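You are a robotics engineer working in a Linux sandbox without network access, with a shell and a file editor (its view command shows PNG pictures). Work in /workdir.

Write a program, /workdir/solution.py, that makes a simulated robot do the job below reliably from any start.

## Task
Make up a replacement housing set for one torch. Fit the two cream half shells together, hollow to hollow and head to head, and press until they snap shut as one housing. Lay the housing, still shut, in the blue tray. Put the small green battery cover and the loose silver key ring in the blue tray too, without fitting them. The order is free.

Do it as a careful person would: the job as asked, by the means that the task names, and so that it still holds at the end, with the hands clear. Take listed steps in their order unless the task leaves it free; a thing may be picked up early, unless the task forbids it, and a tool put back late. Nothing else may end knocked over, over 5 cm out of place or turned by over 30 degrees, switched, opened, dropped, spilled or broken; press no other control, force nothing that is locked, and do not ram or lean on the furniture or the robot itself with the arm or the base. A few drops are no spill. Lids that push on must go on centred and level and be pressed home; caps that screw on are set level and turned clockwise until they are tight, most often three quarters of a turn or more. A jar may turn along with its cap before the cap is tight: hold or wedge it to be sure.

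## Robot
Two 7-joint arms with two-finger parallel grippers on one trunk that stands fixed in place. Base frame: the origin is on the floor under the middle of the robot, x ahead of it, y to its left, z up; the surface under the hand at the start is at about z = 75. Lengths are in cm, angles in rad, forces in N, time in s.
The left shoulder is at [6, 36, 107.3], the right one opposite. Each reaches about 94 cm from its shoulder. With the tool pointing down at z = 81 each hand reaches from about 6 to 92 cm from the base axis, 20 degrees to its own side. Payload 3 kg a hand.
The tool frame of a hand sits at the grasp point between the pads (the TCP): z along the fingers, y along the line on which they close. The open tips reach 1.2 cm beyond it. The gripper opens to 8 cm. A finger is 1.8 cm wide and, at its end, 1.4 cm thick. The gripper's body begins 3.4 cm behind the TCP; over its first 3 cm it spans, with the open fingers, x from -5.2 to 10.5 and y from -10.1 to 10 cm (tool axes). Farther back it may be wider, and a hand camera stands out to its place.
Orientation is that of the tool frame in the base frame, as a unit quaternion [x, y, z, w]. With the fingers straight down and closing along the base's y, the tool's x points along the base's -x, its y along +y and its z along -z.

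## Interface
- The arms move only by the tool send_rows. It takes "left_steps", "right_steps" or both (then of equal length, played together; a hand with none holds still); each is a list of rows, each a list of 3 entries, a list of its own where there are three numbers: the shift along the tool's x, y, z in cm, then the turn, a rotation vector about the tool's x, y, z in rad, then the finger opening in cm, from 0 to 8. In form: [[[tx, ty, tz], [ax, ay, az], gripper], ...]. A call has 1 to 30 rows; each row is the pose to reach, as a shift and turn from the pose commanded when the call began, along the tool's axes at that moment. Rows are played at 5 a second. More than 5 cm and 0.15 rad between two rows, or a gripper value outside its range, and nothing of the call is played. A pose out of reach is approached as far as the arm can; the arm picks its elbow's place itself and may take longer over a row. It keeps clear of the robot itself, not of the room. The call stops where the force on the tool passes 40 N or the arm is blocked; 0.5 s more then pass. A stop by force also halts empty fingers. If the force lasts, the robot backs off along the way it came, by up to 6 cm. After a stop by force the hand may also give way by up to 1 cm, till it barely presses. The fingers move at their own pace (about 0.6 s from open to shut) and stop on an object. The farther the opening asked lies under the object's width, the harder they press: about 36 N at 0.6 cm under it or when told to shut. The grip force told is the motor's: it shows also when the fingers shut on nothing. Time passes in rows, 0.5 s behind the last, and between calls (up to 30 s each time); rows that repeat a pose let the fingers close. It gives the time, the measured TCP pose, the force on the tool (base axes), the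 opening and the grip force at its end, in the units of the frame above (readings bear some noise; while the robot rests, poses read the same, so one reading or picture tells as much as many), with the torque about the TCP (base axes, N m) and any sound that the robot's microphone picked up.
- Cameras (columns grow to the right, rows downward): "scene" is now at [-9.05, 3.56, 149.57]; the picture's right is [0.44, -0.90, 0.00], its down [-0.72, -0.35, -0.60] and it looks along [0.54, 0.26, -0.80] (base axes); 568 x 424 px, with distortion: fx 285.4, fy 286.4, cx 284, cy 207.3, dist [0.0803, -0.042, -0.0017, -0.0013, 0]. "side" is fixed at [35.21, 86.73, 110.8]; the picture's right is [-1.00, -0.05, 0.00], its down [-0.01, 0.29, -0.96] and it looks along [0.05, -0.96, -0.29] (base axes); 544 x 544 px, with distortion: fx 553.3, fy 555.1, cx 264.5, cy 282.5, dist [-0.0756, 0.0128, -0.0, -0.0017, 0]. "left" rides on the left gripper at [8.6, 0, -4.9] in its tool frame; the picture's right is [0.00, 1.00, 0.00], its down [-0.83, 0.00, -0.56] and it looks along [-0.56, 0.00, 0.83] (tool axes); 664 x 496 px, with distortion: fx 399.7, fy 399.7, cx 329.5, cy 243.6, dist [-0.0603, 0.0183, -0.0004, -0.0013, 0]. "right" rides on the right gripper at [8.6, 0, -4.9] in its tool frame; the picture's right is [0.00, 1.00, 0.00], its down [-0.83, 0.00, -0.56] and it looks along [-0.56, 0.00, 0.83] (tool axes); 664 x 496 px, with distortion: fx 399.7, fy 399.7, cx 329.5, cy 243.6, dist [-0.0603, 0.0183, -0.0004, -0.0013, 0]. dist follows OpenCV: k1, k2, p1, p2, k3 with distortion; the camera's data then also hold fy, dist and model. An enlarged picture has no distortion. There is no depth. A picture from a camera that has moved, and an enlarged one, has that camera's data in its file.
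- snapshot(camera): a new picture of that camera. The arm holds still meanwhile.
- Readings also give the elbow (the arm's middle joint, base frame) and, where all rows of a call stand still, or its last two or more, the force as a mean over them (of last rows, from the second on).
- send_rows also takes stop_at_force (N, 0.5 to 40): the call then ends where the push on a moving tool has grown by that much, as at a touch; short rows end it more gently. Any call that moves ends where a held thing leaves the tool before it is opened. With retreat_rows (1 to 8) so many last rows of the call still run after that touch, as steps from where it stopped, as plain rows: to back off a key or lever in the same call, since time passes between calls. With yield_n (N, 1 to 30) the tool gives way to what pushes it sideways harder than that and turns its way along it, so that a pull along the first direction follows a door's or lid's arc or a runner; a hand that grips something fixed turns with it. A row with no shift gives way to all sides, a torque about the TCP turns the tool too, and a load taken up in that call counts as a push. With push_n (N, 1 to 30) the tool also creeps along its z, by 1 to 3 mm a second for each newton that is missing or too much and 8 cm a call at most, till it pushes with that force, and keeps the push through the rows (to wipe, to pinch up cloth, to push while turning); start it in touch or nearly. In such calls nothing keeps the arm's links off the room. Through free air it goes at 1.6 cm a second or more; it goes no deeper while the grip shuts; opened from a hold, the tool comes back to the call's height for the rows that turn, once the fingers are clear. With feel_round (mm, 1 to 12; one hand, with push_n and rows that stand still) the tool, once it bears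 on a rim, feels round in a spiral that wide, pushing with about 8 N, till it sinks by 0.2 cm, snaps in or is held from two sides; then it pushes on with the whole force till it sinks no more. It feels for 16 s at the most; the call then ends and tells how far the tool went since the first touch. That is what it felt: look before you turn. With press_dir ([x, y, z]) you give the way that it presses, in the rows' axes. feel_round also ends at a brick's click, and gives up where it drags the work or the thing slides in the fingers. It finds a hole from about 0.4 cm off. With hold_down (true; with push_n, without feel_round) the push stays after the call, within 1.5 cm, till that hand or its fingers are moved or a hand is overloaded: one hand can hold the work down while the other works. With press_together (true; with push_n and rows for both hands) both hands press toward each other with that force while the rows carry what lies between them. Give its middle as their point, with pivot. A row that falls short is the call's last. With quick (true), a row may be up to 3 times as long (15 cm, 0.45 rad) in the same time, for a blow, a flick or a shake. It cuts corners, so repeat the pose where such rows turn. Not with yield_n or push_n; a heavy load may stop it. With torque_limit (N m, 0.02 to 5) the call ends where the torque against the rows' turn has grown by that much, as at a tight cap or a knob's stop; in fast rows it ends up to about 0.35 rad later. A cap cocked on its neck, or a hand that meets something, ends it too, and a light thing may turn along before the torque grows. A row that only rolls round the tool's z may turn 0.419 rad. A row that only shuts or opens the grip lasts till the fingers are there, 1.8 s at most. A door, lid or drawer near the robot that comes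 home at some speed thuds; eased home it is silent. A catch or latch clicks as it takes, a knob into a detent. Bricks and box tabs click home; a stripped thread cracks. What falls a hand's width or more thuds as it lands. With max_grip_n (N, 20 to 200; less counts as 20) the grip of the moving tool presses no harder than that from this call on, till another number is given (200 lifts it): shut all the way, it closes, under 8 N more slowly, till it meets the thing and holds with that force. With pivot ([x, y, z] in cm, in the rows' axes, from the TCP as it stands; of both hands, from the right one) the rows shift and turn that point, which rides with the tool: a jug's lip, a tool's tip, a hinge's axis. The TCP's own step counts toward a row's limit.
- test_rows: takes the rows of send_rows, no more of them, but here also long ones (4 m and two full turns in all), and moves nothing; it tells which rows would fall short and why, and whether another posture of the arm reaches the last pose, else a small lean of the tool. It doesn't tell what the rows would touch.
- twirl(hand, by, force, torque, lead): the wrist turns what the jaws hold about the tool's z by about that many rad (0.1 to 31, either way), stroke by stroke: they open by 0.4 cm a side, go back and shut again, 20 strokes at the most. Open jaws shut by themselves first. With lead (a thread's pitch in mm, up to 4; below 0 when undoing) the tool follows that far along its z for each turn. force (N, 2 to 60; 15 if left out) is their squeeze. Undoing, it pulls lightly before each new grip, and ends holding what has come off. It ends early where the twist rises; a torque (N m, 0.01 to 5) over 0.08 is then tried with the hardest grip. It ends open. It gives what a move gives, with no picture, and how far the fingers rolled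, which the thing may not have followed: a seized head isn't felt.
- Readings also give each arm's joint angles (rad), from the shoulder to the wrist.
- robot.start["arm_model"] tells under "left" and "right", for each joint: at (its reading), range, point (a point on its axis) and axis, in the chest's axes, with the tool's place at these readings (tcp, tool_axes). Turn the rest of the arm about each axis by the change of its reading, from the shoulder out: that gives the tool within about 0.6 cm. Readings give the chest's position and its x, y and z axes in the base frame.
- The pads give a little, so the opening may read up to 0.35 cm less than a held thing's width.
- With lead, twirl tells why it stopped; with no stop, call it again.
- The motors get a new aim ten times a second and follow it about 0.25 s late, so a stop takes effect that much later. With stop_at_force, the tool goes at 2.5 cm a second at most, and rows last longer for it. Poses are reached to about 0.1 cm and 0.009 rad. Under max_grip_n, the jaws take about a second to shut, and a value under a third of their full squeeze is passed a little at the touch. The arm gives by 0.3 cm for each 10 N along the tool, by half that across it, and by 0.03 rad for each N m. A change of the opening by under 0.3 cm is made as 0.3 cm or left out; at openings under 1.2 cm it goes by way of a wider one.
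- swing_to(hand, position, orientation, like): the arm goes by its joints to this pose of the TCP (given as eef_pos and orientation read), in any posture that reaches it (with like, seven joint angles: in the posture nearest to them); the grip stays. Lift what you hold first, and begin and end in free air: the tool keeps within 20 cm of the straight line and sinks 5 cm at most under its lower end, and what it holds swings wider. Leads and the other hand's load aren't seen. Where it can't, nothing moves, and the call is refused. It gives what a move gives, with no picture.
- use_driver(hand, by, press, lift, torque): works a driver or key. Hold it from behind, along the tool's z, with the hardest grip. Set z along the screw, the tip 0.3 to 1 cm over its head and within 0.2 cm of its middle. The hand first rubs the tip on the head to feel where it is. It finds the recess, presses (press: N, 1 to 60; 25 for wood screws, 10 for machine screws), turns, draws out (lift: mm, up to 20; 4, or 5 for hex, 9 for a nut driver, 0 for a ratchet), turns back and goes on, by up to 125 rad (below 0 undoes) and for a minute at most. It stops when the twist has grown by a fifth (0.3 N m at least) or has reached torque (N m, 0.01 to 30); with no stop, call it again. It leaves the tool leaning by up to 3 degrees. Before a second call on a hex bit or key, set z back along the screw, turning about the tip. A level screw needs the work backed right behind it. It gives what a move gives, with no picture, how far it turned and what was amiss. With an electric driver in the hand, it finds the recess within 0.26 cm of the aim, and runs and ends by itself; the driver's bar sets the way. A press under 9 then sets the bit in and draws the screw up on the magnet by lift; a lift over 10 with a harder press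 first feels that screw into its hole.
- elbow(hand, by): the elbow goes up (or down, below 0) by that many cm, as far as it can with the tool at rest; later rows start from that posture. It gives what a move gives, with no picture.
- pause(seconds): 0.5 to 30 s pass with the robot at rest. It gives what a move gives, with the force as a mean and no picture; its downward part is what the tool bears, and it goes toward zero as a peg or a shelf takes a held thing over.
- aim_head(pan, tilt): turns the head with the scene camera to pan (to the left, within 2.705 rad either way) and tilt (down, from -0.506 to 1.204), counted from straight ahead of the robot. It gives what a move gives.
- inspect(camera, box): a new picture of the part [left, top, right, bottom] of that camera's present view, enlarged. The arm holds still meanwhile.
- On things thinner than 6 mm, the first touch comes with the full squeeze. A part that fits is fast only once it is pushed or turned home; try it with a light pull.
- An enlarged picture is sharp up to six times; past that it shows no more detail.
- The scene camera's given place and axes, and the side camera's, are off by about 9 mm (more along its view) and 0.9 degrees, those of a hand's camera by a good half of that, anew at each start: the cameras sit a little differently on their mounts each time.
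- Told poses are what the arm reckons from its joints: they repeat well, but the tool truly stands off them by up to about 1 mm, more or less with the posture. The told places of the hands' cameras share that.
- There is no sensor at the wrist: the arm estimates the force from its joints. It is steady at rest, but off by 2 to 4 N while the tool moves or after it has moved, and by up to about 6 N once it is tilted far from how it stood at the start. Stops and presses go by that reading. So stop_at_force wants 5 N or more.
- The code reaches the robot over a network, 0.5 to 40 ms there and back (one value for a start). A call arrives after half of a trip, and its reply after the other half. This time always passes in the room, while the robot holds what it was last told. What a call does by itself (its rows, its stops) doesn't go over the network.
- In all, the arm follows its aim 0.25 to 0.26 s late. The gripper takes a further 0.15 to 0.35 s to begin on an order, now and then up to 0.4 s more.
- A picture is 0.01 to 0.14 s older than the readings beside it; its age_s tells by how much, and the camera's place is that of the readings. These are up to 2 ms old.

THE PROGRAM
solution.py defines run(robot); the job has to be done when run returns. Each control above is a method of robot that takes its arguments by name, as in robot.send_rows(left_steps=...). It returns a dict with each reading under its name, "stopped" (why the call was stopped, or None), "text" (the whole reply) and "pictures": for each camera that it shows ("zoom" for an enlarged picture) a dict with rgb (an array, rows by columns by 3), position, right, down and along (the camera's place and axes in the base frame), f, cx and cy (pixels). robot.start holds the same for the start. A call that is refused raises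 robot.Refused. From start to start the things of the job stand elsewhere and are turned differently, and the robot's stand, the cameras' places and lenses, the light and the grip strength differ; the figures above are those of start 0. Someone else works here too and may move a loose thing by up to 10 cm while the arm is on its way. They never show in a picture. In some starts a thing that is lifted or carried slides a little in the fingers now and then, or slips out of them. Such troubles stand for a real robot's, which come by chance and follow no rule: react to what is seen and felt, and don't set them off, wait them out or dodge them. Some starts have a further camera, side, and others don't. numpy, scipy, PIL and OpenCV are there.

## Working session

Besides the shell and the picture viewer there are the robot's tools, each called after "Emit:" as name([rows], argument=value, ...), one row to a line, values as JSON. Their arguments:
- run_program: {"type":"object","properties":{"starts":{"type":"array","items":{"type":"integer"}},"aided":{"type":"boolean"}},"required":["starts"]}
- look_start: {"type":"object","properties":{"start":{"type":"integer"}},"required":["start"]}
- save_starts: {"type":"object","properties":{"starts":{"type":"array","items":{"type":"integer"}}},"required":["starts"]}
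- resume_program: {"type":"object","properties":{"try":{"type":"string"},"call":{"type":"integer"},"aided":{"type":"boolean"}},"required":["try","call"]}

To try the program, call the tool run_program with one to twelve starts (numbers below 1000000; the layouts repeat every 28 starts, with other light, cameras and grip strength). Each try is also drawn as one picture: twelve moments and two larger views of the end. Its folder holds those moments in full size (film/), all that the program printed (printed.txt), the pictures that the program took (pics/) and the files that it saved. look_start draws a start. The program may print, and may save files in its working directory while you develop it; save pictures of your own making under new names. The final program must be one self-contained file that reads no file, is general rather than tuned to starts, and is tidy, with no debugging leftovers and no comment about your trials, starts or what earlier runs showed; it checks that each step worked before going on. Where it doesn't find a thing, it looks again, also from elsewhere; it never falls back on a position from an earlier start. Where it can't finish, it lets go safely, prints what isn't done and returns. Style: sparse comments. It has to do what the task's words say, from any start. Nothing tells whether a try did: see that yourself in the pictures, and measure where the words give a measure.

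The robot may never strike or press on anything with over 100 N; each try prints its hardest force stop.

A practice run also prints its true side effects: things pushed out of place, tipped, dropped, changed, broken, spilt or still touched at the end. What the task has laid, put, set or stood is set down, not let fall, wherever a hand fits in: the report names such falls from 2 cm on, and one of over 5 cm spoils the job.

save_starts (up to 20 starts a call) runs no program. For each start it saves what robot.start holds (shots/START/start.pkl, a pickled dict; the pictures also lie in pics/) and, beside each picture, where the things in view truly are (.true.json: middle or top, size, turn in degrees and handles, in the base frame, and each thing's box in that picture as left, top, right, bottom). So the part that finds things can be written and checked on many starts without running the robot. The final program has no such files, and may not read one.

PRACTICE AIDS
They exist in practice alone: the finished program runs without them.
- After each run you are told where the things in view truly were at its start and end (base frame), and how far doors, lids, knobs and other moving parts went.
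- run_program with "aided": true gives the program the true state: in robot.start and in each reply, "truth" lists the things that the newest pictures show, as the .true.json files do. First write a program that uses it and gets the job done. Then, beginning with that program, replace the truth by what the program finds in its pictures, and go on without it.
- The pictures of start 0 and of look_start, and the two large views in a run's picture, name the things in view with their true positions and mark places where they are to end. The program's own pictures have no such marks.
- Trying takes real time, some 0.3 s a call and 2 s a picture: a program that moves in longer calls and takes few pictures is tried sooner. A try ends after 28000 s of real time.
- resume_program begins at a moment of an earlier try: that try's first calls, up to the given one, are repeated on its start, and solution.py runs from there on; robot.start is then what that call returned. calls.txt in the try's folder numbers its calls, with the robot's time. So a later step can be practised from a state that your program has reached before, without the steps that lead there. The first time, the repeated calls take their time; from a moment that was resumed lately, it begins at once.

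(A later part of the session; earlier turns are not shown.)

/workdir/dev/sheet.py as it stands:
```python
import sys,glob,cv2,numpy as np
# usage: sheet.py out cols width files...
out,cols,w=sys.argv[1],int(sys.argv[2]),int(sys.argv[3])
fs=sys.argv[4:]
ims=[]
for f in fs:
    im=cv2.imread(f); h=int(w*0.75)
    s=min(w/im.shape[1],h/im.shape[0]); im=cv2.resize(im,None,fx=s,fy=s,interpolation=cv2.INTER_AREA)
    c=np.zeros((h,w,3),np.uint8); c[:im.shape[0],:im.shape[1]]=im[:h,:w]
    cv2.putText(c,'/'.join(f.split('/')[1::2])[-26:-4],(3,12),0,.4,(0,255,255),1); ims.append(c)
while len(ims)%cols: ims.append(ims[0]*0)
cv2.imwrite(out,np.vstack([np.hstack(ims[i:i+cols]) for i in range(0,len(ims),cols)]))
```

```bash
cd /workdir; cat src/a_model.py src/d_find.py
```

```text
"""Snap two torch half shells together; lay housing, battery cover and key ring in the blue tray."""
import collections
import contextlib
import itertools

import cv2
import numpy as np
from scipy.interpolate import CubicSpline
from scipy.optimize import least_squares
from scipy.spatial import cKDTree
from scipy.spatial.transform import Rotation as Rot

UP = np.array([0.0, 0.0, 1.0])
CAM_AT = np.array([8.6, 0.0, -4.9])
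CAM_ALONG = np.array([-0.5625, 0.0, 0.8268])
OVERHEAD = 0.597  # lean of the tool that points its camera straight down
TIP = 1.23
CREAM, BRIGHT, BLUE = (-0.45, 1.4, -0.5), (-0.2, 0.3, 0.4), (-1.0, 0.0, 1.0)  # weights of red, green and blue
BENCH_HUE = np.array([0.99, 1.0, 1.095])
FINE = (0.4, 0.3, 0.2, 0.1, 0.06, 0.05)
COARSE = (0.7,) + FINE
SHOULDER = {'right': np.array([6.0, -36.0, 107.3]), 'left': np.array([6.0, 36.0, 107.3])}

# Outside of a half shell (x to the head, y to the handle, parting plane z = 0):
# radii in 0.1 mm, ring by ring from the tail, each ring from the handle side over the back.
TAIL_ANGLES = np.radians([2, 15, 30, 45, 60, 75, 90])
STATIONS = [-1.7, -1.3, -0.9, -0.5, -0.15, 0.15, 0.4, 0.6, 0.8, 1.0, 1.25, 1.5, 1.8, 2.2, 2.6, 2.95, 3.13]
RADII = np.array([
    [151, 151, 151, 151, 151, 151, 151, 151, 151, 151, 151, 151, 151],
    [153, 153, 152, 150, 149, 147, 146, 145, 146, 146, 147, 147, 146],
    [160, 158, 154, 149, 142, 137, 135, 135, 137, 140, 143, 144, 145],
    [164, 162, 154, 144, 133, 126, 123, 123, 127, 132, 138, 142, 142],
    [168, 165, 154, 139, 126, 118, 114, 115, 120, 127, 135, 140, 140],
    [171, 168, 155, 134, 123, 114, 111, 112, 117, 125, 135, 139, 138],
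    [179, 175, 159, 135, 122, 113, 111, 113, 120, 128, 139, 137, 131],
    [184, 180, 163, 137, 122, 113, 111, 115, 124, 132, 144, 136, 126],
    [185, 181, 164, 137, 122, 113, 111, 116, 125, 133, 144, 136, 125],
    [183, 179, 163, 137, 121, 112, 110, 114, 123, 131, 143, 137, 127],
    [178, 173, 158, 134, 120, 111, 108, 111, 118, 127, 138, 137, 131],
    [170, 165, 150, 130, 117, 108, 105, 106, 112, 119, 131, 134, 132],
    [162, 154, 141, 124, 111, 105, 102, 103, 105, 112, 121, 126, 127],
    [148, 142, 130, 115, 106, 103, 101, 102, 102, 104, 110, 114, 115],
    [131, 126, 116, 108, 104, 103, 102, 102, 101, 101, 102, 103, 104],
    [115, 113, 110, 108, 107, 107, 106, 105, 104, 104, 103, 103, 103],
    [115, 116, 114, 114, 113, 113, 112, 111, 110, 109, 109, 109, 109],
    [122, 123, 122, 121, 120, 120, 119, 118, 118, 117, 117, 116, 117],
    [129, 129, 128, 127, 127, 125, 124, 125, 124, 123, 123, 123, 123],
    [131, 131, 130, 130, 129, 128, 128, 127, 127, 126, 126, 125, 125],
    [133, 133, 132, 131, 131, 130, 129, 129, 128, 127, 127, 127, 126],
    [134, 135, 133, 133, 132, 131, 131, 131, 130, 130, 129, 129, 128],
    [134, 133, 133, 133, 132, 131, 130, 129, 128, 127, 127, 127, 126]]) / 100
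HATCH = (-2.0, -0.15, 0.43)  # battery opening: from x, to x, height


def shell_surface():
    rings, spokes = RADII.shape
    u = np.linspace(0, rings - 1, 4 * rings - 3)
    a = np.linspace(0, np.pi, 4 * spokes - 3)
    r = CubicSpline(np.arange(rings), RADII)(u)
    r = CubicSpline(np.linspace(0, np.pi, spokes), r, axis=1)(a)
    polar = np.interp(u, np.arange(len(TAIL_ANGLES)), TAIL_ANGLES)[:, None]
    x = np.interp(u, len(TAIL_ANGLES) - 1 + np.arange(len(STATIONS)), STATIONS)[:, None]
    out = np.stack(np.broadcast_arrays(-np.cos(polar), np.sin(polar) * np.cos(a), np.sin(polar) * np.sin(a)), -1)
    mesh = np.stack(np.broadcast_arrays(x, -0.15 + 0 * a, 0.0), -1) + out * r[..., None]
    for ring in mesh:
        if HATCH[0] < ring[-1, 0] < HATCH[1]:
            k = np.flatnonzero((ring[:, 1] < -0.5) & (ring[:, 2] < HATCH[2]))[0]
            ring[k:] = ring[k] + (ring[k - 1] - ring[k]) * (HATCH[2] - ring[k, 2]) / (ring[k - 1, 2] - ring[k, 2])
    lip = mesh[-1:] - 0.17 * out[-1:]
    return np.concatenate([mesh, lip, lip])


def away_from_notches(points):
    x, y, z = points[..., 0], points[..., 1], abs(points[..., 2])
    hatch = (np.minimum(abs(x - HATCH[0]), abs(x - HATCH[1])) < 0.15) & (y < -0.5) & (z < 0.5)
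    eyelet = (abs(x + 3.2) < 0.3) & (abs(y + 0.1) < 0.28) & (z < 0.22)
    button = (x > 0.1) & (x < 1.0) & (y > 0.4) & (z < 0.35)
    screw = (x > -2.8) & (x < -2.45) & (y < -0.5) & (z < 0.15)
    return ~(hatch | eyelet | button | screw)


UPPER = shell_surface()
LOWER = UPPER * [1, 1, -1]
HOUSING = np.concatenate([UPPER, LOWER[:, ::-1], UPPER[:, :1]], axis=1)

TRAY_OUTSIDE, TRAY_RIM, TRAY_INSIDE = np.array([(7.8, 9.8), (7.25, 9.25), (6.6, 8.6)])
TRAY_HEIGHT, TRAY_FLOOR = 4.0, 0.3
RING_RADIUS = 1.17
CUP_HEIGHT, CUP_RESTS = 1.2, [(-0.044, -0.056), (-0.028, -0.39)]  # pitch and roll of a half that lies hollow up
# How an upper half may rest on the lower one: shift to the side, roll, height.
PROPS = [(0, 0, 0.5), (0, 0, 1.3), (0, 0.6, 0.9), (0, -0.6, 0.9), (1.6, -0.3, 0.5), (-1.8, 0.35, 0.6),
         (0, np.pi, 1.8), (0, 2.4, 1.5), (0, -2.4, 1.5)]


def box_outline(half, z=0.0, count=12):
    s = np.linspace(-1, 1, count + 1)[:-1] + 1 / count
    one = np.ones(count)
    xy = np.vstack([np.c_[one, s], np.c_[-s, one], np.c_[-one, -s], np.c_[s, -one]]) * half
    return np.c_[xy, np.full(len(xy), z)]


TRAY = np.array([box_outline(TRAY_OUTSIDE - 0.3, 0.0, 30), box_outline(TRAY_OUTSIDE, TRAY_HEIGHT, 30)])
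SHELL_OUTLINE = np.r_[UPPER[::-1, 0], UPPER[:, -1]]
HANDLE_HOLE = np.array([(-0.85 + np.cos(a), 0.8 + 0.3 * np.sin(a), 0) for a in np.arange(0, 6.2, 0.4)])


def peaks(score, least, apart):
    top = (score > least) & (score >= cv2.dilate(score, disc(apart)))
    found = []
    for cell in sorted(zip(*np.nonzero(top)), key=lambda cell: -score[cell]):
        if all(np.hypot(cell[0] - i, cell[1] - j) > apart for i, j in found):
            found.append(cell)
    return found


def match_shape(grid, member, outlines, band, turns, least):
    """Poses at which a shape is filled with member and the band around it is free of it."""
    step = grid[1, 0, 0] - grid[0, 0, 0]
    n = int((np.linalg.norm(outlines[0][:, :2], axis=1).max() + band) / step) + 1
    scores = []
    for R in turns:
        shape = np.zeros((2 * n + 1,) * 2, np.uint8)
        corners = [(((o @ R.T)[:, 1::-1] / step + n) * 16).astype(np.int32) for o in outlines]
        inside = cv2.fillPoly(shape, corners, 1, shift=4) > 0
        around = grow(inside, band / step) & ~inside
        kernel = inside / inside.sum() - around / around.sum()
        scores.append(cv2.filter2D(np.float32(member), -1, kernel, borderType=cv2.BORDER_CONSTANT))
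    scores = np.array(scores)
    best = scores.max(0)
    return [Pose(turns[scores[:, i, j].argmax()], grid[i, j], best[i, j]) for i, j in peaks(best, least, 2.0 / step)]


def find_shells(view, bench, degrees=range(0, 360, 10)):
    """Cream half shells or housings; the white torches have the same shape but no cream in their shading."""
    grid, rgb, seen = view.plan(bench + 0.7, 0.2)
    r, g, b = cv2.split(rgb)
    white = np.where(seen, rgb.min(2), 0)
    lit = (white - cv2.morphologyEx(white, cv2.MORPH_OPEN, disc(10)) > 30) & (g > 150)
    cream = (g > 110) & (b < 0.88 * g)
    member = seen & (r > 0.92 * g) & (r < 1.16 * g) & (b < 1.08 * g) & (lit | cream)
    turns = [turn('ZX', [yaw, roll]) for yaw in np.radians(degrees) for roll in (0, np.pi)]
    found = match_shape(grid, member, [SHELL_OUTLINE, HANDLE_HOLE], 0.4, turns, 0.42)
    for pose in found:
        body = member & (box_distance(pose.local(grid), (3.1, 1.5)) < 0)
        pose.score -= 8 * max(np.percentile((b / (g + 1))[body], 12) - 0.85, 0)
    return [pose for pose in found if pose.score > 0.42]


def find_covers(view, bench, **where):
    step = 0.04 if where else 0.12
    grid, rgb, seen = view.plan(bench + 0.3, step, **where)
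    r, g, b = cv2.split(rgb)
    green = seen & (g > 80) & np.where(g > 245, r < 0.9 * g, (r < 0.8 * g) & (b < 0.88 * g))
    count, labels, stats, _ = cv2.connectedComponentsWithStats(green.astype(np.uint8))
    found = []
    for k in 1 + np.flatnonzero(stats[1:, cv2.CC_STAT_AREA] * step ** 2 > 1.5):
        points = grid[labels == k]
        spread, axes = np.linalg.eigh(np.cov(points[:, :2].T))
        width, length = np.sqrt(12 * spread)
        if 2.8 < length < 4.3 and 0.5 < width < 2.0 and len(points) * step ** 2 > 0.88 * length * width:
            found.append(Pose(turn('z', heading(axes[:, 1])), at_height(points.mean(0), bench), 1 - abs(length - 3.5)))
    return found


def find_rings(view, bench, **where):
    """Silver rings, each with its y along the line on which its chain is least in the way."""
    step = 0.04 if where else 0.09
    grid, rgb, seen = view.plan(bench + 0.15, step, **where)
    white = cv2.GaussianBlur(np.where(seen, rgb.min(2), 0), (0, 0), 0.06 / step)
    padded, n = np.pad(white, 50), len(white)

    def at(radius, a):
        i, j = np.round(50 + radius / step * along(a)[:2]).astype(int)
        return padded[i:i + n, j:j + n]

    ridges = [at(RING_RADIUS, a) - np.maximum(at(RING_RADIUS - 0.36, a), at(RING_RADIUS + 0.36, a))
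              for a in np.arange(24) * np.pi / 12]
    score = sum(np.clip(ridge / 30, -0.5, 1) for ridge in ridges) / 24
    thin = cv2.morphologyEx(white, cv2.MORPH_TOPHAT, disc(0.35 / step))
    metal = np.maximum(thin - 25, 0) * (rgb[..., 2] > 0.85 * rgb[..., 1])
    found = []
    for cell in peaks(score, 0.6, 1.5 / step):
        near = flat_distance(grid, grid[cell])
        centre = np.average(grid[near < 0.25], axis=0, weights=np.maximum(score[near < 0.25] - 0.7 * score[cell], 0))
        beside = (near > 1.55) & (near < 3.6)
        yaw = min(np.arange(18) * np.pi / 18,
                  key=lambda a: metal[beside] @ np.exp(-((grid[beside] - centre) @ along(a) / 1.3) ** 2))
        found.append(Pose(turn('z', yaw), at_height(centre, bench), score[cell]))
    return found


def white_bodies(view, ring, shells):
    """Square millimetres round a ring that look like a white torch, and the share of them in view."""
    grid, rgb, seen = view.plan(ring.t[2] + 1.0, 0.1, ring.t, 8)
    r, g, b = cv2.split(rgb)
    bulk = cv2.morphologyEx(np.where(seen, rgb.min(2), 0), cv2.MORPH_OPEN, disc(7))
    cream = cv2.morphologyEx(np.uint8((g > 130) & (b < 0.85 * g) & (r < 1.16 * g)), cv2.MORPH_OPEN, disc(2))
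    marks = grow((bulk > 110) & (bulk - cv2.erode(np.where(seen, bulk, 255), disc(3)) > 50) & ~grow(cream, 12), 3)
    for shell in shells:
        marks &= flat_distance(grid, shell.t) > 4.4
    near = flat_distance(grid, ring.t) < 5.4
    return marks[near], seen[near].mean()


def fit_tray(view, guess):
    return fit_pose(view, TRAY, guess, [3, 3, 0.01, 0.001, 0.001, 0.3], walls, tint=BLUE, reaches=(1.5, 1, 0.6, 0.4))


def blue(rgb):
    r, g, b = cv2.split(rgb)
    return (b > 1.2 * g) & (b > r + 45)


def tray_stands(view, tray, contents):
    """Whether a view, however little it shows of the tray, agrees with the tray's pose."""
    grid, rgb, seen = view.plan(tray.t[2] + TRAY_HEIGHT, 0.25)
    down = (grid - view.c) * TRAY_HEIGHT / (view.c[2] - grid[..., 2:])
    outside = np.min([box_distance(tray.local(grid + s * down), TRAY_OUTSIDE) for s in (0, 0.5, 1)], axis=0)
    bare = (rgb[..., 2] - rgb[..., 0] < 0.3 * rgb[..., 2]) & (rgb[..., 1] < 125)
    for thing in contents:
        bare &= flat_distance(grid + 0.7 * down, thing.t) > 4.5
    wrong = seen & np.where(outside < 0, bare, blue(rgb)) & (abs(outside) > 0.6)
    return cv2.erode(wrong.astype(np.uint8), disc(1)).sum() < 20


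def find_trays(view, bench):
    grid, rgb, seen = view.plan(bench + TRAY_HEIGHT, 0.4)
    turns = turn('z', np.arange(24)[:, None] * np.pi / 24)
    found = match_shape(grid, seen * (blue(rgb) - 0.4), [box_outline(TRAY_OUTSIDE)], 1.5, turns, 0.5)
    trays = [fit_tray(view, Pose(pose.R, at_height(pose.t, bench))) for pose in found[:1]]
    return [Pose(tray.R, tray.t, tray.score * found[0].score) for tray in trays if tray.score > 0.6]


def find_press(views, bench):
    """Points along the edge of the largest teal patch."""
    grid = plane_grid((65, 0), 50, 0.5, bench + 2)
    teal = np.zeros(grid.shape[:2], np.uint8)
    for view in views:
        _, rgb, seen = view.plan(bench + 2, 0.5, (65, 0), 50)
        r, g, b = cv2.split(rgb)
        here = seen & (g > 1.2 * r + 6) & (b > 0.97 * g) & (b < 1.28 * g) & (g < 150)
        teal |= cv2.morphologyEx(here.astype(np.uint8), cv2.MORPH_OPEN, disc(2))
    patches = cv2.findContours(teal, cv2.RETR_EXTERNAL, cv2.CHAIN_APPROX_NONE)[0]
    j, i = max(patches, key=cv2.contourArea, default=np.zeros((0, 1, 2), int))[::2, 0].T
    return grid[i, j]


def find_front(views, bench):
    """The x of the bench's near edge, where its lettering begins."""
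    ink, count = 0, 0
    for view in views:
        grid, rgb, seen = view.plan(bench, 0.2, (40, -17), 26)
        letters = rgb[..., 0] - rgb[..., 2]
        letters = abs(letters - cv2.blur(letters, (9, 1)))
        seen = cv2.erode(seen.astype(np.uint8), disc(5))
        ink, count = ink + (np.minimum(letters, 10) * seen).sum(1), count + seen.sum(1)
    share = ink / np.maximum(count, 1)
    return grid[np.argmin(np.cumsum(share - 0.5 * np.median(share[len(share) // 2:]))), 0, 0]


def fit_dome(view, guess, reaches=FINE):
    return fit_pose(view, UPPER, guess, [1, 1, 0.02, 0.002, 0.002, 0.3], reaches=reaches)


def fit_cup(view, mesh, guess):
    """A half that lies hollow up shows either its rim or, where that is lit, its outer wall."""
    fits = [fit_pose(view, mesh, guess, [1, 1, 0.03, 0.01, 0.005, 0.3], edge, tint=tint, reaches=COARSE)
            for edge, tint in ((rim, BRIGHT), (silhouette, CREAM))]
    return max(fits, key=lambda fit: fit.score)


def fit_housing(view, guess, floor):
    """The pose of the shut housing, however it has rolled."""
    best = Pose(guess.R, guess.t)
    for roll, flip in itertools.product((-0.3, 3.4, 0.6, 2.5, -1.4, 1.6), (0, np.pi)):
        start = Pose(turn('ZX', [heading(guess.R[:, 0]) + flip, roll]), at_height(guess.t, floor + 1.25))
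        fit = fit_pose(view, HOUSING, start, [1, 1, 0.08, 0.3, 0.05, 0.3], reaches=COARSE)
        best = max(best, fit, key=lambda pose: pose.score)
        if best.score > 0.85:
            break
    return best


def looks_hollow(view, pose):
    """A hollow shows a bright rim round a shaded inside; a dome is darkest at its edge."""
    edge = SHELL_OUTLINE[::2] * [1, 1, 0]
    inward = np.maximum(edge, -1.7) * [1, 0, 0] + [0, -0.15, 0] - edge
    inward /= np.linalg.norm(inward, axis=1)[:, None]
    outer, inner = view.sample(pose.place([edge + 0.1 * inward, edge + 0.4 * inward]), view.rgb[..., 2].copy())[0]
    return np.median(outer - inner) > 6


def resting_fits(view, guess, floor):
    level, spot = turn('z', heading(guess.R[:, 0])), at_height(guess.t, floor)
    mirror = np.outer([1, -1, 1], [1, 1, -1])
    yield 'upper', False, fit_dome(view, Pose(level, spot), COARSE)
    for cup in turn('YX', CUP_RESTS):
        yield 'lower', True, fit_cup(view, LOWER, Pose(level @ cup, spot + CUP_HEIGHT * UP))
        yield 'upper', True, fit_cup(view, UPPER, Pose(level @ (cup * mirror), spot + CUP_HEIGHT * UP))


def propped_fits(view, guess, floor):
    """Fits for an upper half that sits loosely on the lower one, or lies on or across something."""
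    pair = fit_housing(view, guess, floor)
    if pair.R[2, 2] > 0.5:
        yield 'upper', False, Pose(pair.R, pair.t, pair.score - 0.08)
    across = [pose for a in range(0, 360, 30) for pose in find_shells(view, floor + 0.8, range(a, a + 30, 10))[:1]]
    for pose in [guess] + sorted(across, key=lambda pose: -pose.score)[:6]:
        yaw = heading(pose.R[:, 0])
        for aside, roll, height in PROPS:
            start = Pose(turn('ZX', [yaw, roll]), at_height(pose.t + aside * along(yaw + np.pi / 2), floor + height))
            fit = fit_pose(view, UPPER, start, [1, 1, 0.4, 0.3, 0.2, 0.3], reaches=COARSE)
            yield 'upper', fit.R[2, 2] < 0, Pose(fit.R, fit.t, fit.score - 0.15)


def fit_shell(view, guess, floor):
    """Tells which half lies at a place, and gives its pose."""
    best = None, Pose(guess.R, guess.t, 0.55)
    for fits, good in ((resting_fits, 0.9), (propped_fits, 0.8)):
        for name, hollow, fit in fits(view, guess, floor) if best[1].score < good else ():
            log('    ', name, hollow, looks_hollow(view, fit), round(float(fit.score), 2))
            if fit.score > best[1].score and hollow == looks_hollow(view, fit):
                best = name, fit
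            if best[1].score > good:
                break
    return best
```

```bash
cd /workdir; cat src/b_geom.py; cat dev/hooks.py dev/mk.sh
```

```text
def turn(axes, angles):
    return Rot.from_euler(axes, angles).as_matrix()


def hand_down(yaw, lean=0.0):
    """Fingers down; at yaw 0 the camera is on the robot's side, and a lean lifts the camera."""
    return turn('z', yaw) @ np.diag([-1.0, 1.0, -1.0]) @ turn('y', lean)


def heading(v):
    return np.arctan2(v[1], v[0])


def along(yaw):
    return np.array([np.cos(yaw), np.sin(yaw), 0.0])


def wrap(a):
    return (a + np.pi) % (2 * np.pi) - np.pi


def at_height(p, z):
    return np.array([p[0], p[1], z], float)


def flat_distance(a, b):
    return np.linalg.norm(np.asarray(a)[..., :2] - np.asarray(b)[..., :2], axis=-1)


def box_distance(points, half, middle=(0, 0)):
    outside = abs(points[..., :2] - middle) - half
    return np.linalg.norm(np.maximum(outside, 0), axis=-1) + np.minimum(outside.max(-1), 0)


def angle_between(a, b):
    return Rot.from_matrix(a.T @ b).magnitude()


def colour_cast(rgb):
    """The camera's gain in each colour, from the dark film of the bench."""
    pixels = rgb.reshape(-1, 3) + 0.5
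    low, high = np.percentile(pixels[:, 1], [15, 45])
    dark = pixels[(pixels[:, 1] >= low) & (pixels[:, 1] <= high)]
    return np.clip(np.median(dark / dark[:, 1:2], axis=0) / BENCH_HUE, 0.88, 1.12)


class View:
    """A picture with its camera; mount is the camera's shift and turn from its told place."""

    def __init__(self, pic, mount, cast):
        rgb = np.float32(pic['rgb'])
        self.rgb = np.minimum(rgb / np.where(rgb > 250, 1, cast), 255).astype(np.float32)
        self.told = np.array(pic['position'], float)
        u, _, vt = np.linalg.svd(np.array([pic['right'], pic['down'], pic['along']], float).T)
        self.told_axes = u @ vt
        self.K = np.array([[pic['f'], 0, pic['cx']], [0, pic.get('fy', pic['f']), pic['cy']], [0, 0, 1.0]])
        self.dist = np.array(pic.get('dist', np.zeros(5)), float)
        self.clear = np.ones(self.rgb.shape[:2], np.uint8)
        self.remount(mount)

    def remount(self, mount):
        self.c = self.told + self.told_axes @ mount[:3]
        self.R = self.told_axes @ Rot.from_rotvec(mount[3:6]).as_matrix()

    def project(self, points):
        q = (np.asarray(points, float) - self.c) @ self.R
        z = np.maximum(q[..., 2], 1e-3)
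        x, y = q[..., 0] / z, q[..., 1] / z
        k1, k2, p1, p2, k3 = self.dist
        r2 = np.minimum(x * x + y * y, 2.0)
        g = 1 + r2 * (k1 + r2 * (k2 + r2 * k3))
        u = x * g + 2 * p1 * x * y + p2 * (r2 + 2 * x * x)
        v = y * g + p1 * (r2 + 2 * y * y) + 2 * p2 * x * y
        return np.stack([self.K[0, 0] * u + self.K[0, 2], self.K[1, 1] * v + self.K[1, 2]], -1)

    def on_plane(self, uv, z):
        uv = np.asarray(uv, float).reshape(-1, 1, 2)
        n = cv2.undistortPointsIter(uv, self.K, self.dist, None, None, (3, 20, 1e-6)).reshape(-1, 2)
        d = np.c_[n, np.ones(len(n))] @ self.R.T
        return self.c + d * ((z - self.c[2]) / np.minimum(d[:, 2], -1e-3))[:, None]

    def scale(self, point):
        return self.K[0, 0] / np.linalg.norm(point - self.c)

    def inside(self, uv, margin=2):
        h, w = self.rgb.shape[:2]
        return ((uv > margin) & (uv < [w - 1 - margin, h - 1 - margin])).all(-1)

    def sample(self, points, image):
        uv = self.project(points).astype(np.float32)
        return cv2.remap(image, uv[..., 0], uv[..., 1], cv2.INTER_LINEAR), self.inside(uv)

    def hide_hand(self, hand, gap, loaded):
        inner, wide = (0, 2.0) if loaded else (gap / 2 - 0.25, 1.3)
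        tip = 2.8 if loaded else 1.5
        profile = [(inner, tip), (gap / 2 + 1.7, 1.5), (gap / 2 + 2.9, -2.0), (gap / 2 + 2.9, -3.4), (inner, -3.4)]
        for side in (-1, 1):
            corners = hand.place([(x, side * y, z) for x in (-wide, wide) for y, z in profile])
            cv2.fillConvexPoly(self.clear, cv2.convexHull(self.project(corners).astype(np.int32)), 0)

    def plan(self, z, step, centre=None, half=None):
        """The picture drawn onto a level plane: grid, colours, and where it was seen."""
        if centre is None:
            centre = self.on_plane(self.K[:2, 2], z)[0]
            half = min(0.9 * np.linalg.norm(centre - self.c), 40)
        grid = plane_grid(centre, half, step, z)
        blur = 0.4 * step * self.scale(at_height(centre, z))
        rgb, seen = self.sample(grid, cv2.GaussianBlur(self.rgb, (0, 0), blur))
        steep = flat_distance(grid, self.c) < 1.8 * (self.c[2] - z)
        return grid, rgb, seen & steep & (self.sample(grid, self.clear)[0] > 0)


def plane_grid(centre, half, step, z):
    a = np.arange(-half, half + step / 2, step)
    x, y = np.meshgrid(centre[0] + a, centre[1] + a, indexing='ij')
    return np.dstack([x, y, np.full_like(x, z)])


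def disc(radius):
    return cv2.getStructuringElement(cv2.MORPH_ELLIPSE, (2 * int(round(radius)) + 1,) * 2)


def grow(mask, radius):
    return cv2.dilate(mask.astype(np.uint8), disc(radius)) > 0


def bench_print(view):
    """The bench's lettering, free of gloss, and a mask of what is not bench."""
    r, g, b = cv2.split(view.rgb)
    other = (view.rgb.min(2) > 150) | (g > 175) | (g - r > 22) | (b - r > 50) | (r - g > 90) | (view.clear == 0)
    return r - b, grow(other, 3).astype(np.float32)


def match_print(a, b, centre, z, search, step=0.07, win=20):
    grid = plane_grid(centre, 18, step, z)
    maps = []
    for view in (a, b):
        ink, other = bench_print(view)
        image, seen = view.sample(grid, ink)
        image = cv2.GaussianBlur(image, (0, 0), 1.0)
        near = np.linalg.norm(grid - view.c, axis=2) < 45
        maps.append((image - cv2.GaussianBlur(image, (0, 0), 7), seen & near & (view.sample(grid, other)[0] < 0.01)))
    (first, free_a), (second, free_b) = maps
    s = int(search / step)
    e = win + s + 1
    usable = np.zeros(first.shape, np.uint8)
    usable[e:-e, e:-e] = cv2.erode((free_a & free_b).astype(np.uint8), np.ones((2 * win + 1,) * 2))[e:-e, e:-e]
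    corners = cv2.goodFeaturesToTrack(first, 80, 0.05, 16, mask=usable, blockSize=15)
    found = []
    for x, y in [] if corners is None else corners.reshape(-1, 2).astype(int):
        m = cv2.matchTemplate(second[y - win - s:y + win + s + 1, x - win - s:x + win + s + 1],
                              first[y - win:y + win + 1, x - win:x + win + 1], cv2.TM_CCOEFF_NORMED)
        _, top, _, (i, j) = cv2.minMaxLoc(m)
        if top < 0.8 or not (0 < i < 2 * s and 0 < j < 2 * s):
            continue
        n = m[j - 1:j + 2, i - 1:i + 2].astype(float)
        mixed = (n[2, 2] + n[0, 0] - n[2, 0] - n[0, 2]) / 4
        bend = np.array([[n[2, 1] - 2 * top + n[0, 1], mixed], [mixed, n[1, 2] - 2 * top + n[1, 0]]])
        d = -np.linalg.pinv(bend) @ [(n[2, 1] - n[0, 1]) / 2, (n[1, 2] - n[1, 0]) / 2]
        if abs(d).max() < 1:
            shift = step * np.array([j - s + d[0], i - s + d[1], 0])
            found.append(np.r_[a.project(grid[y, x]), b.project(grid[y, x] + shift)])
    return np.array(found).reshape(-1, 4)


def calibrate(views, bench):
    """The mount and bench height at which all views of the lettering agree, and the number of matches."""
    guess = np.r_[np.zeros(6), bench]
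    spread = np.array([0.5, 0.5, 0.5, 0.01, 0.01, 0.01, 0.3])
    x, count = guess, 0
    for search in (1.8, 0.35):
        for view in views:
            view.remount(x)
        spots = [view.on_plane(view.K[:2, 2] - [0, 30], x[6])[0] for view in views]
        pairs = [(views[i], views[j], match_print(views[i], views[j], (spots[i] + spots[j]) / 2, x[6], search))
                 for i, j in itertools.combinations(range(len(views)), 2) if flat_distance(spots[i], spots[j]) < 24]
        pairs = [pair for pair in pairs if len(pair[2]) > 3]

        def misfit(x):
            for view in views:
                view.remount(x)
            gaps = [(a.on_plane(m[:, :2], x[6]) - b.on_plane(m[:, 2:], x[6]))[:, :2].ravel() for a, b, m in pairs]
            return np.concatenate(gaps + [0.02 * (x - guess) / spread])

        x = least_squares(misfit, x, loss='soft_l1', f_scale=0.02, x_scale=spread).x
        count = np.sum(abs(misfit(x)[:-7]) < 0.05) // 2
    return x[:6], x[6], count


def silhouette(view, mesh, count=240):
    """Vertices on the outline of a mesh in a view, with the outward normals in the picture."""
    uv = view.project(mesh)
    flat = uv.reshape(-1, 2)
    q = (uv - flat.min(0)) * 300 / np.ptp(flat, axis=0).max() + 10
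    mask = np.zeros((320, 320), np.uint8)
    c = (q[::2, ::2] * 16).round().astype(np.int32)
    for quad in np.stack([c[:-1, :-1], c[1:, :-1], c[1:, 1:], c[:-1, 1:]], 2).reshape(-1, 4, 2):
        cv2.fillConvexPoly(mask, quad, 255, 8, 4)
    border = max(cv2.findContours(mask, cv2.RETR_EXTERNAL, cv2.CHAIN_APPROX_NONE)[0], key=len)[:, 0].astype(float)
    tangent = sum(np.roll(border, -d, 0) - np.roll(border, d, 0) for d in (2, 3, 4, 5))
    normal = np.c_[-tangent[:, 1], tangent[:, 0]] / (np.linalg.norm(tangent, axis=1)[:, None] + 1e-9)
    pick = np.linspace(0, len(border) - 1, count).astype(int)
    border, normal, q = border[pick], normal[pick], q.reshape(-1, 2)
    distance, near = cKDTree(q).query(border, 12)
    outward = np.einsum('ijk,ik->ij', q[near] - border[:, None], normal)
    best = np.arange(count), (outward - 0.02 * distance ** 2).argmax(1)
    keep = (distance[best] < 4) & (outward[best] > -1.5)
    index, first = np.unique(near[best][keep], return_index=True)
    return index, normal[keep][first]


def rim(view, mesh):
    """As silhouette, for the rim of a shell that lies hollow up."""
    ids = np.arange(mesh[..., 0].size).reshape(mesh.shape[:2])[:-2]
    index = np.r_[ids[::-1, 0], ids[:, -1]]
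    uv = view.project(mesh.reshape(-1, 3)[index])
    tangent = np.gradient(uv, axis=0)
    normal = np.c_[-tangent[:, 1], tangent[:, 0]] / (np.linalg.norm(tangent, axis=1)[:, None] + 1e-9)
    return index, normal * np.sign(np.sum(normal * (uv - uv.mean(0))))


def walls(view, mesh):
    """As silhouette, for a box given by the points along its foot and along its top."""
    foot, top = mesh
    run = np.roll(top, -1, 0) - np.roll(top, 1, 0)
    outward = np.cross(run / np.linalg.norm(run, axis=1)[:, None], UP)
    index = np.arange(len(top)) + len(top) * (np.sum((view.c - top) * np.cross(run, top - foot), 1) < 0)
    points = mesh.reshape(-1, 3)[index]
    uv = view.project(points)
    tangent = view.project(points + 0.01 * run) - uv
    normal = np.c_[-tangent[:, 1], tangent[:, 0]] / (np.linalg.norm(tangent, axis=1)[:, None] + 1e-9)
    return index, normal * np.sign(np.sum(normal * (view.project(points + 0.01 * outward) - uv), 1))[:, None]


def find_edges(image, uv, normal, reach):
    """Offset along each normal to the image's steepest fall, and the height of that fall."""
    s = np.arange(-int(reach) - 3, int(reach) + 4)
    lines = (uv[:, None] + s[None, :, None] * normal[:, None]).astype(np.float32)
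    values = cv2.remap(image, lines[..., 0], lines[..., 1], cv2.INTER_LINEAR, borderMode=cv2.BORDER_REPLICATE)
    fall, s = values[:, :-2] - values[:, 2:], s[1:-1]
    i, j = np.arange(len(fall)), (fall * np.exp(-0.5 * (s / (1.2 * reach)) ** 2))[:, 1:-1].argmax(1) + 1
    a, b, c = fall[i, j - 1], fall[i, j], fall[i, j + 1]
    return s[j] + np.clip(0.5 * (a - c) / np.minimum(a - 2 * b + c, -1e-3), -1, 1), b


class Pose:
    def __init__(self, R, t, score=0.0):
        self.R, self.t, self.score = R, np.array(t, float), score

    def place(self, points):
        return np.asarray(points, float) @ self.R.T + self.t

    def local(self, points):
        return (np.asarray(points, float) - self.t) @ self.R

    def __matmul__(self, other):
        return Pose(self.R @ other.R, self.place(other.t), other.score)

    def inverse(self):
        return Pose(self.R.T, -self.R.T @ self.t)


def fit_pose(view, mesh, guess, spread, edge=silhouette, hidden=None, tint=CREAM, reaches=FINE):
    """Draws the mesh's outline onto the pictures' edges; the score is the share of it that fits.

    spread: how far the guess may be off in x, y, z, roll, pitch and yaw.
    """
    R, t, score = guess.R, guess.t, 0.0
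    image = cv2.GaussianBlur(view.rgb @ np.float32(tint), (0, 0), 1.0)
    plain = away_from_notches(mesh).ravel()
    stiffness = np.diag((0.05 / np.array(spread, float)) ** 2)
    for reach in reaches:
        world = mesh @ R.T + t
        index, normal = edge(view, world)
        points = world.reshape(-1, 3)[index]
        clear, inside = view.sample(points[None], view.clear)
        use = plain[index] & inside[0] & (clear[0] > 0)
        if hidden is not None:
            use &= ~hidden(points)
        if use.sum() < 20:
            return Pose(R, t)
        points, normal, scale = points[use], normal[use], view.scale(t)
        uv = view.project(points)
        e, strength = find_edges(image, uv, normal, max(reach * scale, 1.5))
        slope = np.stack([((view.project(points + 0.01 * a) - uv) * normal).sum(1) for a in np.eye(3)], 1)
        slope, e = slope / (0.01 * scale), e / scale
        level = turn('z', heading(R[:, 0]))
        J = np.c_[slope, np.cross(points - t, slope) @ level]
        drift = np.r_[t - guess.t, Rot.from_matrix(R @ guess.R.T).as_rotvec() @ level]
        x = np.zeros(6)
        for _ in range(5):
            w = np.clip(strength / 12, 0, 1) / (1 + ((e - J @ x) / (reach / 3)) ** 2)
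            x = np.linalg.solve(J.T @ (J * w[:, None]) + stiffness, J.T @ (w * e) - stiffness @ drift)
        t, R = t + x[:3], Rot.from_rotvec(level @ x[3:]).as_matrix() @ R
        score = np.mean((abs(e - J @ x) < 0.6 * reach) & (strength > 5))
    return Pose(R, t, score)


import pickle, time
np.set_printoptions(suppress=True, precision=3, linewidth=200)
def truth(r, name):
    for t in r.get('truth', []):
        if t['name'] == name and 'centre' in t: return t
class Spy:
    def __init__(s, robot): s.r = robot; s.start = robot.start; s.Refused = robot.Refused; s.truth = {}; s.n = -1; s.note(robot.start)
    def note(s, r):
        s.n += 1
        if 'right_eef_pos' in r:
            with open('trace.txt', 'a') as f: print(s.n, r['time'], np.array(r['right_eef_pos']).round(1), np.array(r['right_joint angles']).round(2), r['right_finger_gap'], np.array(r['right_force']), *[l[:110] for l in r['text'].splitlines() if not l.startswith(('left','right_','chest','head ','time','right joints'))], file=f)
        for t in r.get('truth', []):
            if 'centre' in t: s.truth[t['name']] = t
        return r
    def __getattr__(s, n):
        return lambda **k: s.note(getattr(s.r, n)(**k))
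def eul(R): return Rot.from_matrix(R).as_euler('ZYX', degrees=True).round(1)
NAMES = {'upper': 'mating upper half', 'lower': 'lower shell', 'housing': 'lower shell', 'cover': 'battery cover', 'ring': 'key ring', 'tray': 'blue parts tray'}
def wrap_robot(r): return Spy(r)
def log(*a):
    with open('log.txt', 'a') as f: print(*a, file=f)
def spy(job, n):
    t = job.robot.truth.get(NAMES[n]); return t and (t['centre'], t['yaw'], t['tilt'])
def say(job, tag, goal):
    a = job.arm
    log('  ', tag, (a.p - goal.t).round(2), a.force, a.gap, a.heard, (a.stopped or '')[30:70])
cd /workdir; cat src/[a-e]_*.py dev/hooks.py "$@" > solution.py; python3 -m py_compile solution.py
```

```bash
cd /workdir; ls runs/036_start104 runs/036_start104/pics | head -80; grep -v '^     ' runs/036_start104/log.txt | cut -c1-220 | tail -50
```

```text
runs/036_start104:
calls.txt
film
film.png
log.txt
pics
printed.txt
solution.py
trace.txt

runs/036_start104/pics:
000_left.json
000_left.png
000_right.json
000_right.png
000_scene.json
000_scene.png
000_side.json
000_side.png
005_right.json
005_right.png
007_right.json
007_right.png
010_right.json
010_right.png
012_right.json
012_right.png
014_right.json
014_right.png
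017_right.json
017_right.png
019_right.json
019_right.png
022_right.json
022_right.png
025_right.json
025_right.png
026_zoom.json
026_zoom.png
027_zoom.json
027_zoom.png
029_right.json
029_right.png
030_zoom.json
030_zoom.png
032_right.json
032_right.png
033_zoom.json
033_zoom.png
037_zoom.json
037_zoom.png
050_zoom.json
050_zoom.png
051_zoom.json
051_zoom.png
069_right.json
069_right.png
078_right.json
078_right.png
081_zoom.json
081_zoom.png
096_right.json
096_right.png
105_right.json
105_right.png
107_right.json
107_right.png
110_right.json
110_right.png
112_right.json
112_right.png
115_right.json
115_right.png
117_right.json
117_right.png
120_right.json
120_right.png
122_right.json
122_right.png
127_right.json
 touch [-0.032  0.052 -0.046] [0.3 0.7 2.4]
 grip [-0.022  0.042  0.034] [0.1 1.1 1.3] 6.26 38
lower lower [45.89  -7.143 76.236] [123.   -2.5  -3.2] 0.99 ([45.7, -7.2, 75.7], 122.0, 4)
  in hand 6.26 [ 0.059 -0.045  0.008] [-0.2  0.2  0.1] 1.0
   touch [-0.03  0.04  0.17] [0.8 0.3 0.6] 6.26   the force on the tool changed by as muc
   10 [0.08 0.11 0.08] [-1.1 -0.6 11.5] 6.26  
   16 [ 0.18  0.13 -0.  ] [-2.1 -0.7 16.9] 6.22 heard: snap 
tray [46.8   22.243 75.018] [ 3. -2. -0.] 9.1 ([46.6, 22.0, 77.0], -131.0, 0)
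 down 0.16 [0.2 0.1 1.7] 6.26
pick cover [63.624  3.648 75.036] [108.9   0.    0. ] 0 0 ([63.5, 3.7, 75.2], 108.0, 0)
 touch [-0.064  0.012 -0.076] [0.7 0.8 1.3]
 grip [-0.074  0.022 -0.086] [0.4 2.2 3.2] 1.12 75
tray [46.8   22.243 75.018] [ 2.  5. -0.] 13.0 ([46.6, 22.0, 77.0], -131.0, 0)
 down 0.12 [ 0.5 -0.2  3.2] 1.12
marks [ 73.879 -45.4    75.036] 330
marks [ 76.241 -51.604  75.036] 287
marks [ 84.56  -47.336  75.036] 1005
marks [ 73.862 -45.391  75.036] 331
marks [ 76.218 -51.598  75.036] 281
marks [ 81.786 -37.56   75.036] 554
marks [62.427 -0.401 75.036] 0
pick ring [62.424 -0.416 75.036] [110.   0.   0.] 0 0 ([62.3, -0.5, 75.1], 166.0, 0)
 touch [-0.024  0.026 -0.046] [0.6 1.  3. ]
 grip [-0.014  0.046 -0.066] [0.3 0.5 5.7] 2.38 127
TROUBLE stopped in row 12 (right hand): the held thing left the tool; the commanded pose is now the measured one 130 [47.78 17.19 80.8 ]
marks [48.248 13.927 75.036] 0
drag ring [48.248 13.927 75.036] [0. 5. 0.] 0.2585679055995443 ([48.0, 13.8, 75.5], 2.0, 2)
 on [0.022 0.003 3.644] [1.2 1.2 1. ]
marks [47.795 14.366 75.036] 0
drag ring [47.795 14.366 75.036] [0.  3.5 0. ] 0.5188857666559586 ([47.5, 14.2, 75.5], 1.0, 2)
 on [0.155 0.064 3.614] [-0.7 -0.6  4.2]
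marks [47.197 14.853 75.036] 0
drag ring [47.197 14.853 75.036] [0.  3.5 0. ] 0.5001585317086742 ([47.0, 14.6, 75.5], -2.0, 1)
 on [0.053 0.037 3.654] [-0.2  1.2  1.9]
TROUBLE the fingers have no room beside the ring 153 [47.16 15.28 81.94]
marks [46.545 15.348 75.036] 0
drag ring [46.545 15.348 75.036] [1.339 3.234 0.   ] 0.5113959619551761 ([46.4, 15.1, 75.5], -5.0, 1)
 on [0.032 0.062 3.624] [0.1 1.7 2.8]
marks [46.328 15.581 75.036] 0
drag ring [46.328 15.581 75.036] [1.339 3.234 0.   ] 0.5096864147481424 ([46.1, 15.4, 75.5], -6.0, 1)
 on [-0.051  0.019  3.654] [ 0.6 -0.1  0.7]
marks [45.944 15.946 75.036] 0
drag ring [45.944 15.946 75.036] [1.339 3.234 0.   ] 0.5867317864887415 ([45.7, 15.7, 75.5], -7.0, 1)
 on [-0.047  0.104  3.634] [0.2 0.3 1.8]
TROUBLE the fingers have no room beside the ring 176 [46.05 16.39 82.02]
check ring [(array([45.4, 16.3, 75. ]), np.float64(0.95))]
check cover []
check housing [(array([48.1, 24.8, 76.5]), np.float32(0.74))]
check cover []
check cover [(array([42.2, 29.9, 75. ]), np.float64(0.81))]
```

```bash
cd /workdir; grep -v '^     ' runs/036_start106/log.txt | cut -c1-220 | tail -50
```

```text
marks [ 68.701 -45.418  75.041] 288
marks [ 76.579 -37.626  75.041] 785
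marks [ 80.521 -38.911  75.041] 1686
marks [ 68.677 -45.448  75.041] 271
marks [ 76.599 -37.583  75.041] 881
marks [ 80.551 -38.881  75.041] 1505
marks [ 68.68  -45.422  75.041] 308
marks [ 76.585 -37.616  75.041] 838
marks [ 80.538 -38.927  75.041] 1565
marks [ 68.69  -45.45   75.041] 294
marks [ 80.478 -38.88   75.041] 1075
marks [ 76.504 -37.602  75.041] 620
marks [ 68.608 -45.44   75.041] 203
TROUBLE a pose is out of reach 475 [ 80.29 -38.78  87.99]
marks [ 76.608 -37.617  75.041] 849
marks [ 80.563 -38.927  75.041] 1667
marks [ 68.689 -45.449  75.041] 308
marks [ 76.583 -37.625  75.041] 839
marks [ 80.529 -38.935  75.041] 1663
marks [ 68.674 -45.45   75.041] 288
marks [ 76.588 -37.606  75.041] 886
marks [ 80.542 -38.928  75.041] 1581
marks [ 68.695 -45.44   75.041] 311
marks [ 76.607 -37.63   75.041] 920
marks [ 80.56  -38.911  75.041] 1572
marks [ 68.693 -45.447  75.041] 281
marks [ 80.517 -38.886  75.041] 1071
marks [ 76.539 -37.59   75.041] 669
marks [ 68.661 -45.424  75.041] 244
marks [ 80.497 -38.905  75.041] 1127
marks [ 76.564 -37.627  75.041] 1111
marks [ 68.646 -45.483  75.041] 246
marks [ 68.693 -45.368  75.041] 347
marks [ 71.061 -51.569  75.041] 294
marks [ 79.374 -47.265  75.041] 613
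marks [ 68.712 -45.367  75.041] 334
marks [ 71.063 -51.578  75.041] 275
marks [ 79.381 -47.273  75.041] 641
marks [ 71.06  -51.563  75.041] 215
marks [ 68.685 -45.372  75.041] 354
marks [ 76.595 -37.541  75.041] 499
marks [ 71.051 -51.559  75.041] 228
marks [ 68.697 -45.372  75.041] 342
marks [ 76.611 -37.559  75.041] 564
TROUBLE the ring is not to be found 595 [ 76.99 -38.04  87.89]
check housing [(array([48.4, 25.2, 76.5]), np.float32(0.72))]
check cover [(array([44. , 30.6, 75. ]), np.float64(0.75))]
check ring []
check ring []
check ring []
```

```bash
cd /workdir; ls runs/036_start104/pics/*right.png | tail -14; ls runs/036_start106/pics/*right.png | tail -4; grep -n "TROUBLE\|pick ring" runs/036_start106/log.txt | head; sed -n 124,140p runs/036_start104/trace.txt | cut -c1-260
```

```text
runs/036_start104/pics/131_right.png
runs/036_start104/pics/134_right.png
runs/036_start104/pics/136_right.png
runs/036_start104/pics/138_right.png
runs/036_start104/pics/141_right.png
runs/036_start104/pics/162_right.png
runs/036_start104/pics/170_right.png
runs/036_start104/pics/177_right.png
runs/036_start104/pics/187_right.png
runs/036_start104/pics/195_right.png
runs/036_start104/pics/202_right.png
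runs/036_start104/pics/212_right.png
runs/036_start104/pics/214_right.png
runs/036_start104/pics/218_right.png
runs/036_start106/pics/654_right.png
runs/036_start106/pics/660_right.png
runs/036_start106/pics/662_right.png
runs/036_start106/pics/665_right.png
77:TROUBLE stopped in row 15 (right hand): the held thing left the tool; the commanded pose is now the measured one 43 [40.3   7.6  78.55]
102:pick ring [ 58.245 -22.078  75.041] [120.   0.   0.] 0 0 ([58.4, -22.2, 75.1], 166.0, 0)
127:TROUBLE a pose is out of reach 209 [ 80.31 -39.02  87.85]
149:TROUBLE a pose is out of reach 309 [ 80.29 -38.98  87.85]
165:TROUBLE a pose is out of reach 392 [ 80.26 -38.91  87.86]
181:TROUBLE a pose is out of reach 475 [ 80.29 -38.78  87.99]
212:TROUBLE the ring is not to be found 595 [ 76.99 -38.04  87.89]
166 266.8 [46.5 16.  82.6] [ 0.67  0.68  0.26  1.76 -0.24  0.73  0.01] 6.48 [ 0.   0.7 -0.4]
167 268.7 [46.4 16.  80.2] [ 0.68  0.73  0.24  1.76 -0.26  0.69  0.03] 2.47 [ 0.6 -0.1  0.7] stopped in row 3 (right hand): the force on the tool changed by as much as was asked; the commanded pose now l
168 269.4 [46.5 15.9 82.1] [ 0.67  0.69  0.26  1.77 -0.25  0.72  0.02] 1.16 [ 0.3  0.5 -0.1]
169 270.9 [46.5 15.8 82. ] [ 0.67  0.69  0.26  1.77 -0.25  0.72  0.02] 8.01 [-0.3  0.9  0.2]
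170 271.6 [46.4 15.9 84. ] [ 0.67  0.65  0.26  1.78 -0.24  0.75  0.01] 8.01 [-0.3  0.9 -0.6]
171 273.4 [46.7 16.1 87.9] [ 0.72  0.76  0.26  1.43 -0.21  1.28 -0.02] 8.01 [0.7 0.2 0.2]
173 274.9 [46.1 16.3 82.7] [ 0.68  0.68  0.26  1.77 -0.26  0.72  0.02] 6.0 [0.3 1.1 0.1]
174 276.9 [46.  16.4 80.2] [ 0.7   0.73  0.24  1.76 -0.27  0.69  0.04] 1.99 [0.2 0.3 1.8] stopped in row 3 (right hand): the force on the tool changed by as much as was asked; the commanded pose now l
175 277.7 [46.1 16.3 82. ] [ 0.68  0.69  0.26  1.77 -0.26  0.72  0.03] 0.0 [ 0.7 -0.2  0.7]
176 279.2 [46.  16.4 82. ] [ 0.68  0.7   0.26  1.76 -0.26  0.72  0.03] 7.97 [ 0.8 -0.3  0.5]
177 280.2 [46.1 16.4 82. ] [ 0.68  0.7   0.26  1.76 -0.26  0.72  0.03] 7.97 [ 0.7 -0.3  0.5]
178 281.1 [46.  16.4 85. ] [ 0.67  0.64  0.27  1.78 -0.24  0.76  0.02] 7.97 [ 0.4  0.9 -0.8]
179 282.2 [46.  16.4 85. ] [ 0.67  0.64  0.27  1.77 -0.24  0.76  0.02] 7.97 [ 0.5  0.9 -0.7]
180 284.7 [46.8 21.9 90.8] [ 0.81  0.87  0.3   1.16 -0.38  1.41 -0.42] 7.97 [ 0.9  0.9 -0.4]
182 288.6 [47.1 22.2 90.8] [ 0.6   0.68  0.49  1.63 -0.75  0.87 -1.69] 7.97 [ 0.1 -0.3 -0.1]
184 293.4 [46.6 22.3 90.7] [ 0.79  0.88  0.21  1.14 -0.01  1.39  0.56] 7.97 [0.7 1.  1.7]
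185 295.1 [46.6 22.2 90.8] [0.77 0.8  0.19 1.28 0.11 1.25 0.87] 7.97 [0.6 0.7 0.9]
```

```bash
cd /workdir; f=$(ls runs/036_start104/pics/*right.png | tail -12); g=$(ls runs/036_start106/pics/*right.png | tail -3); python3 dev/sheet.py dev/m.png 3 560 $(echo $f | cut -d' ' -f1-6) $g
```

```text
(no output)
```

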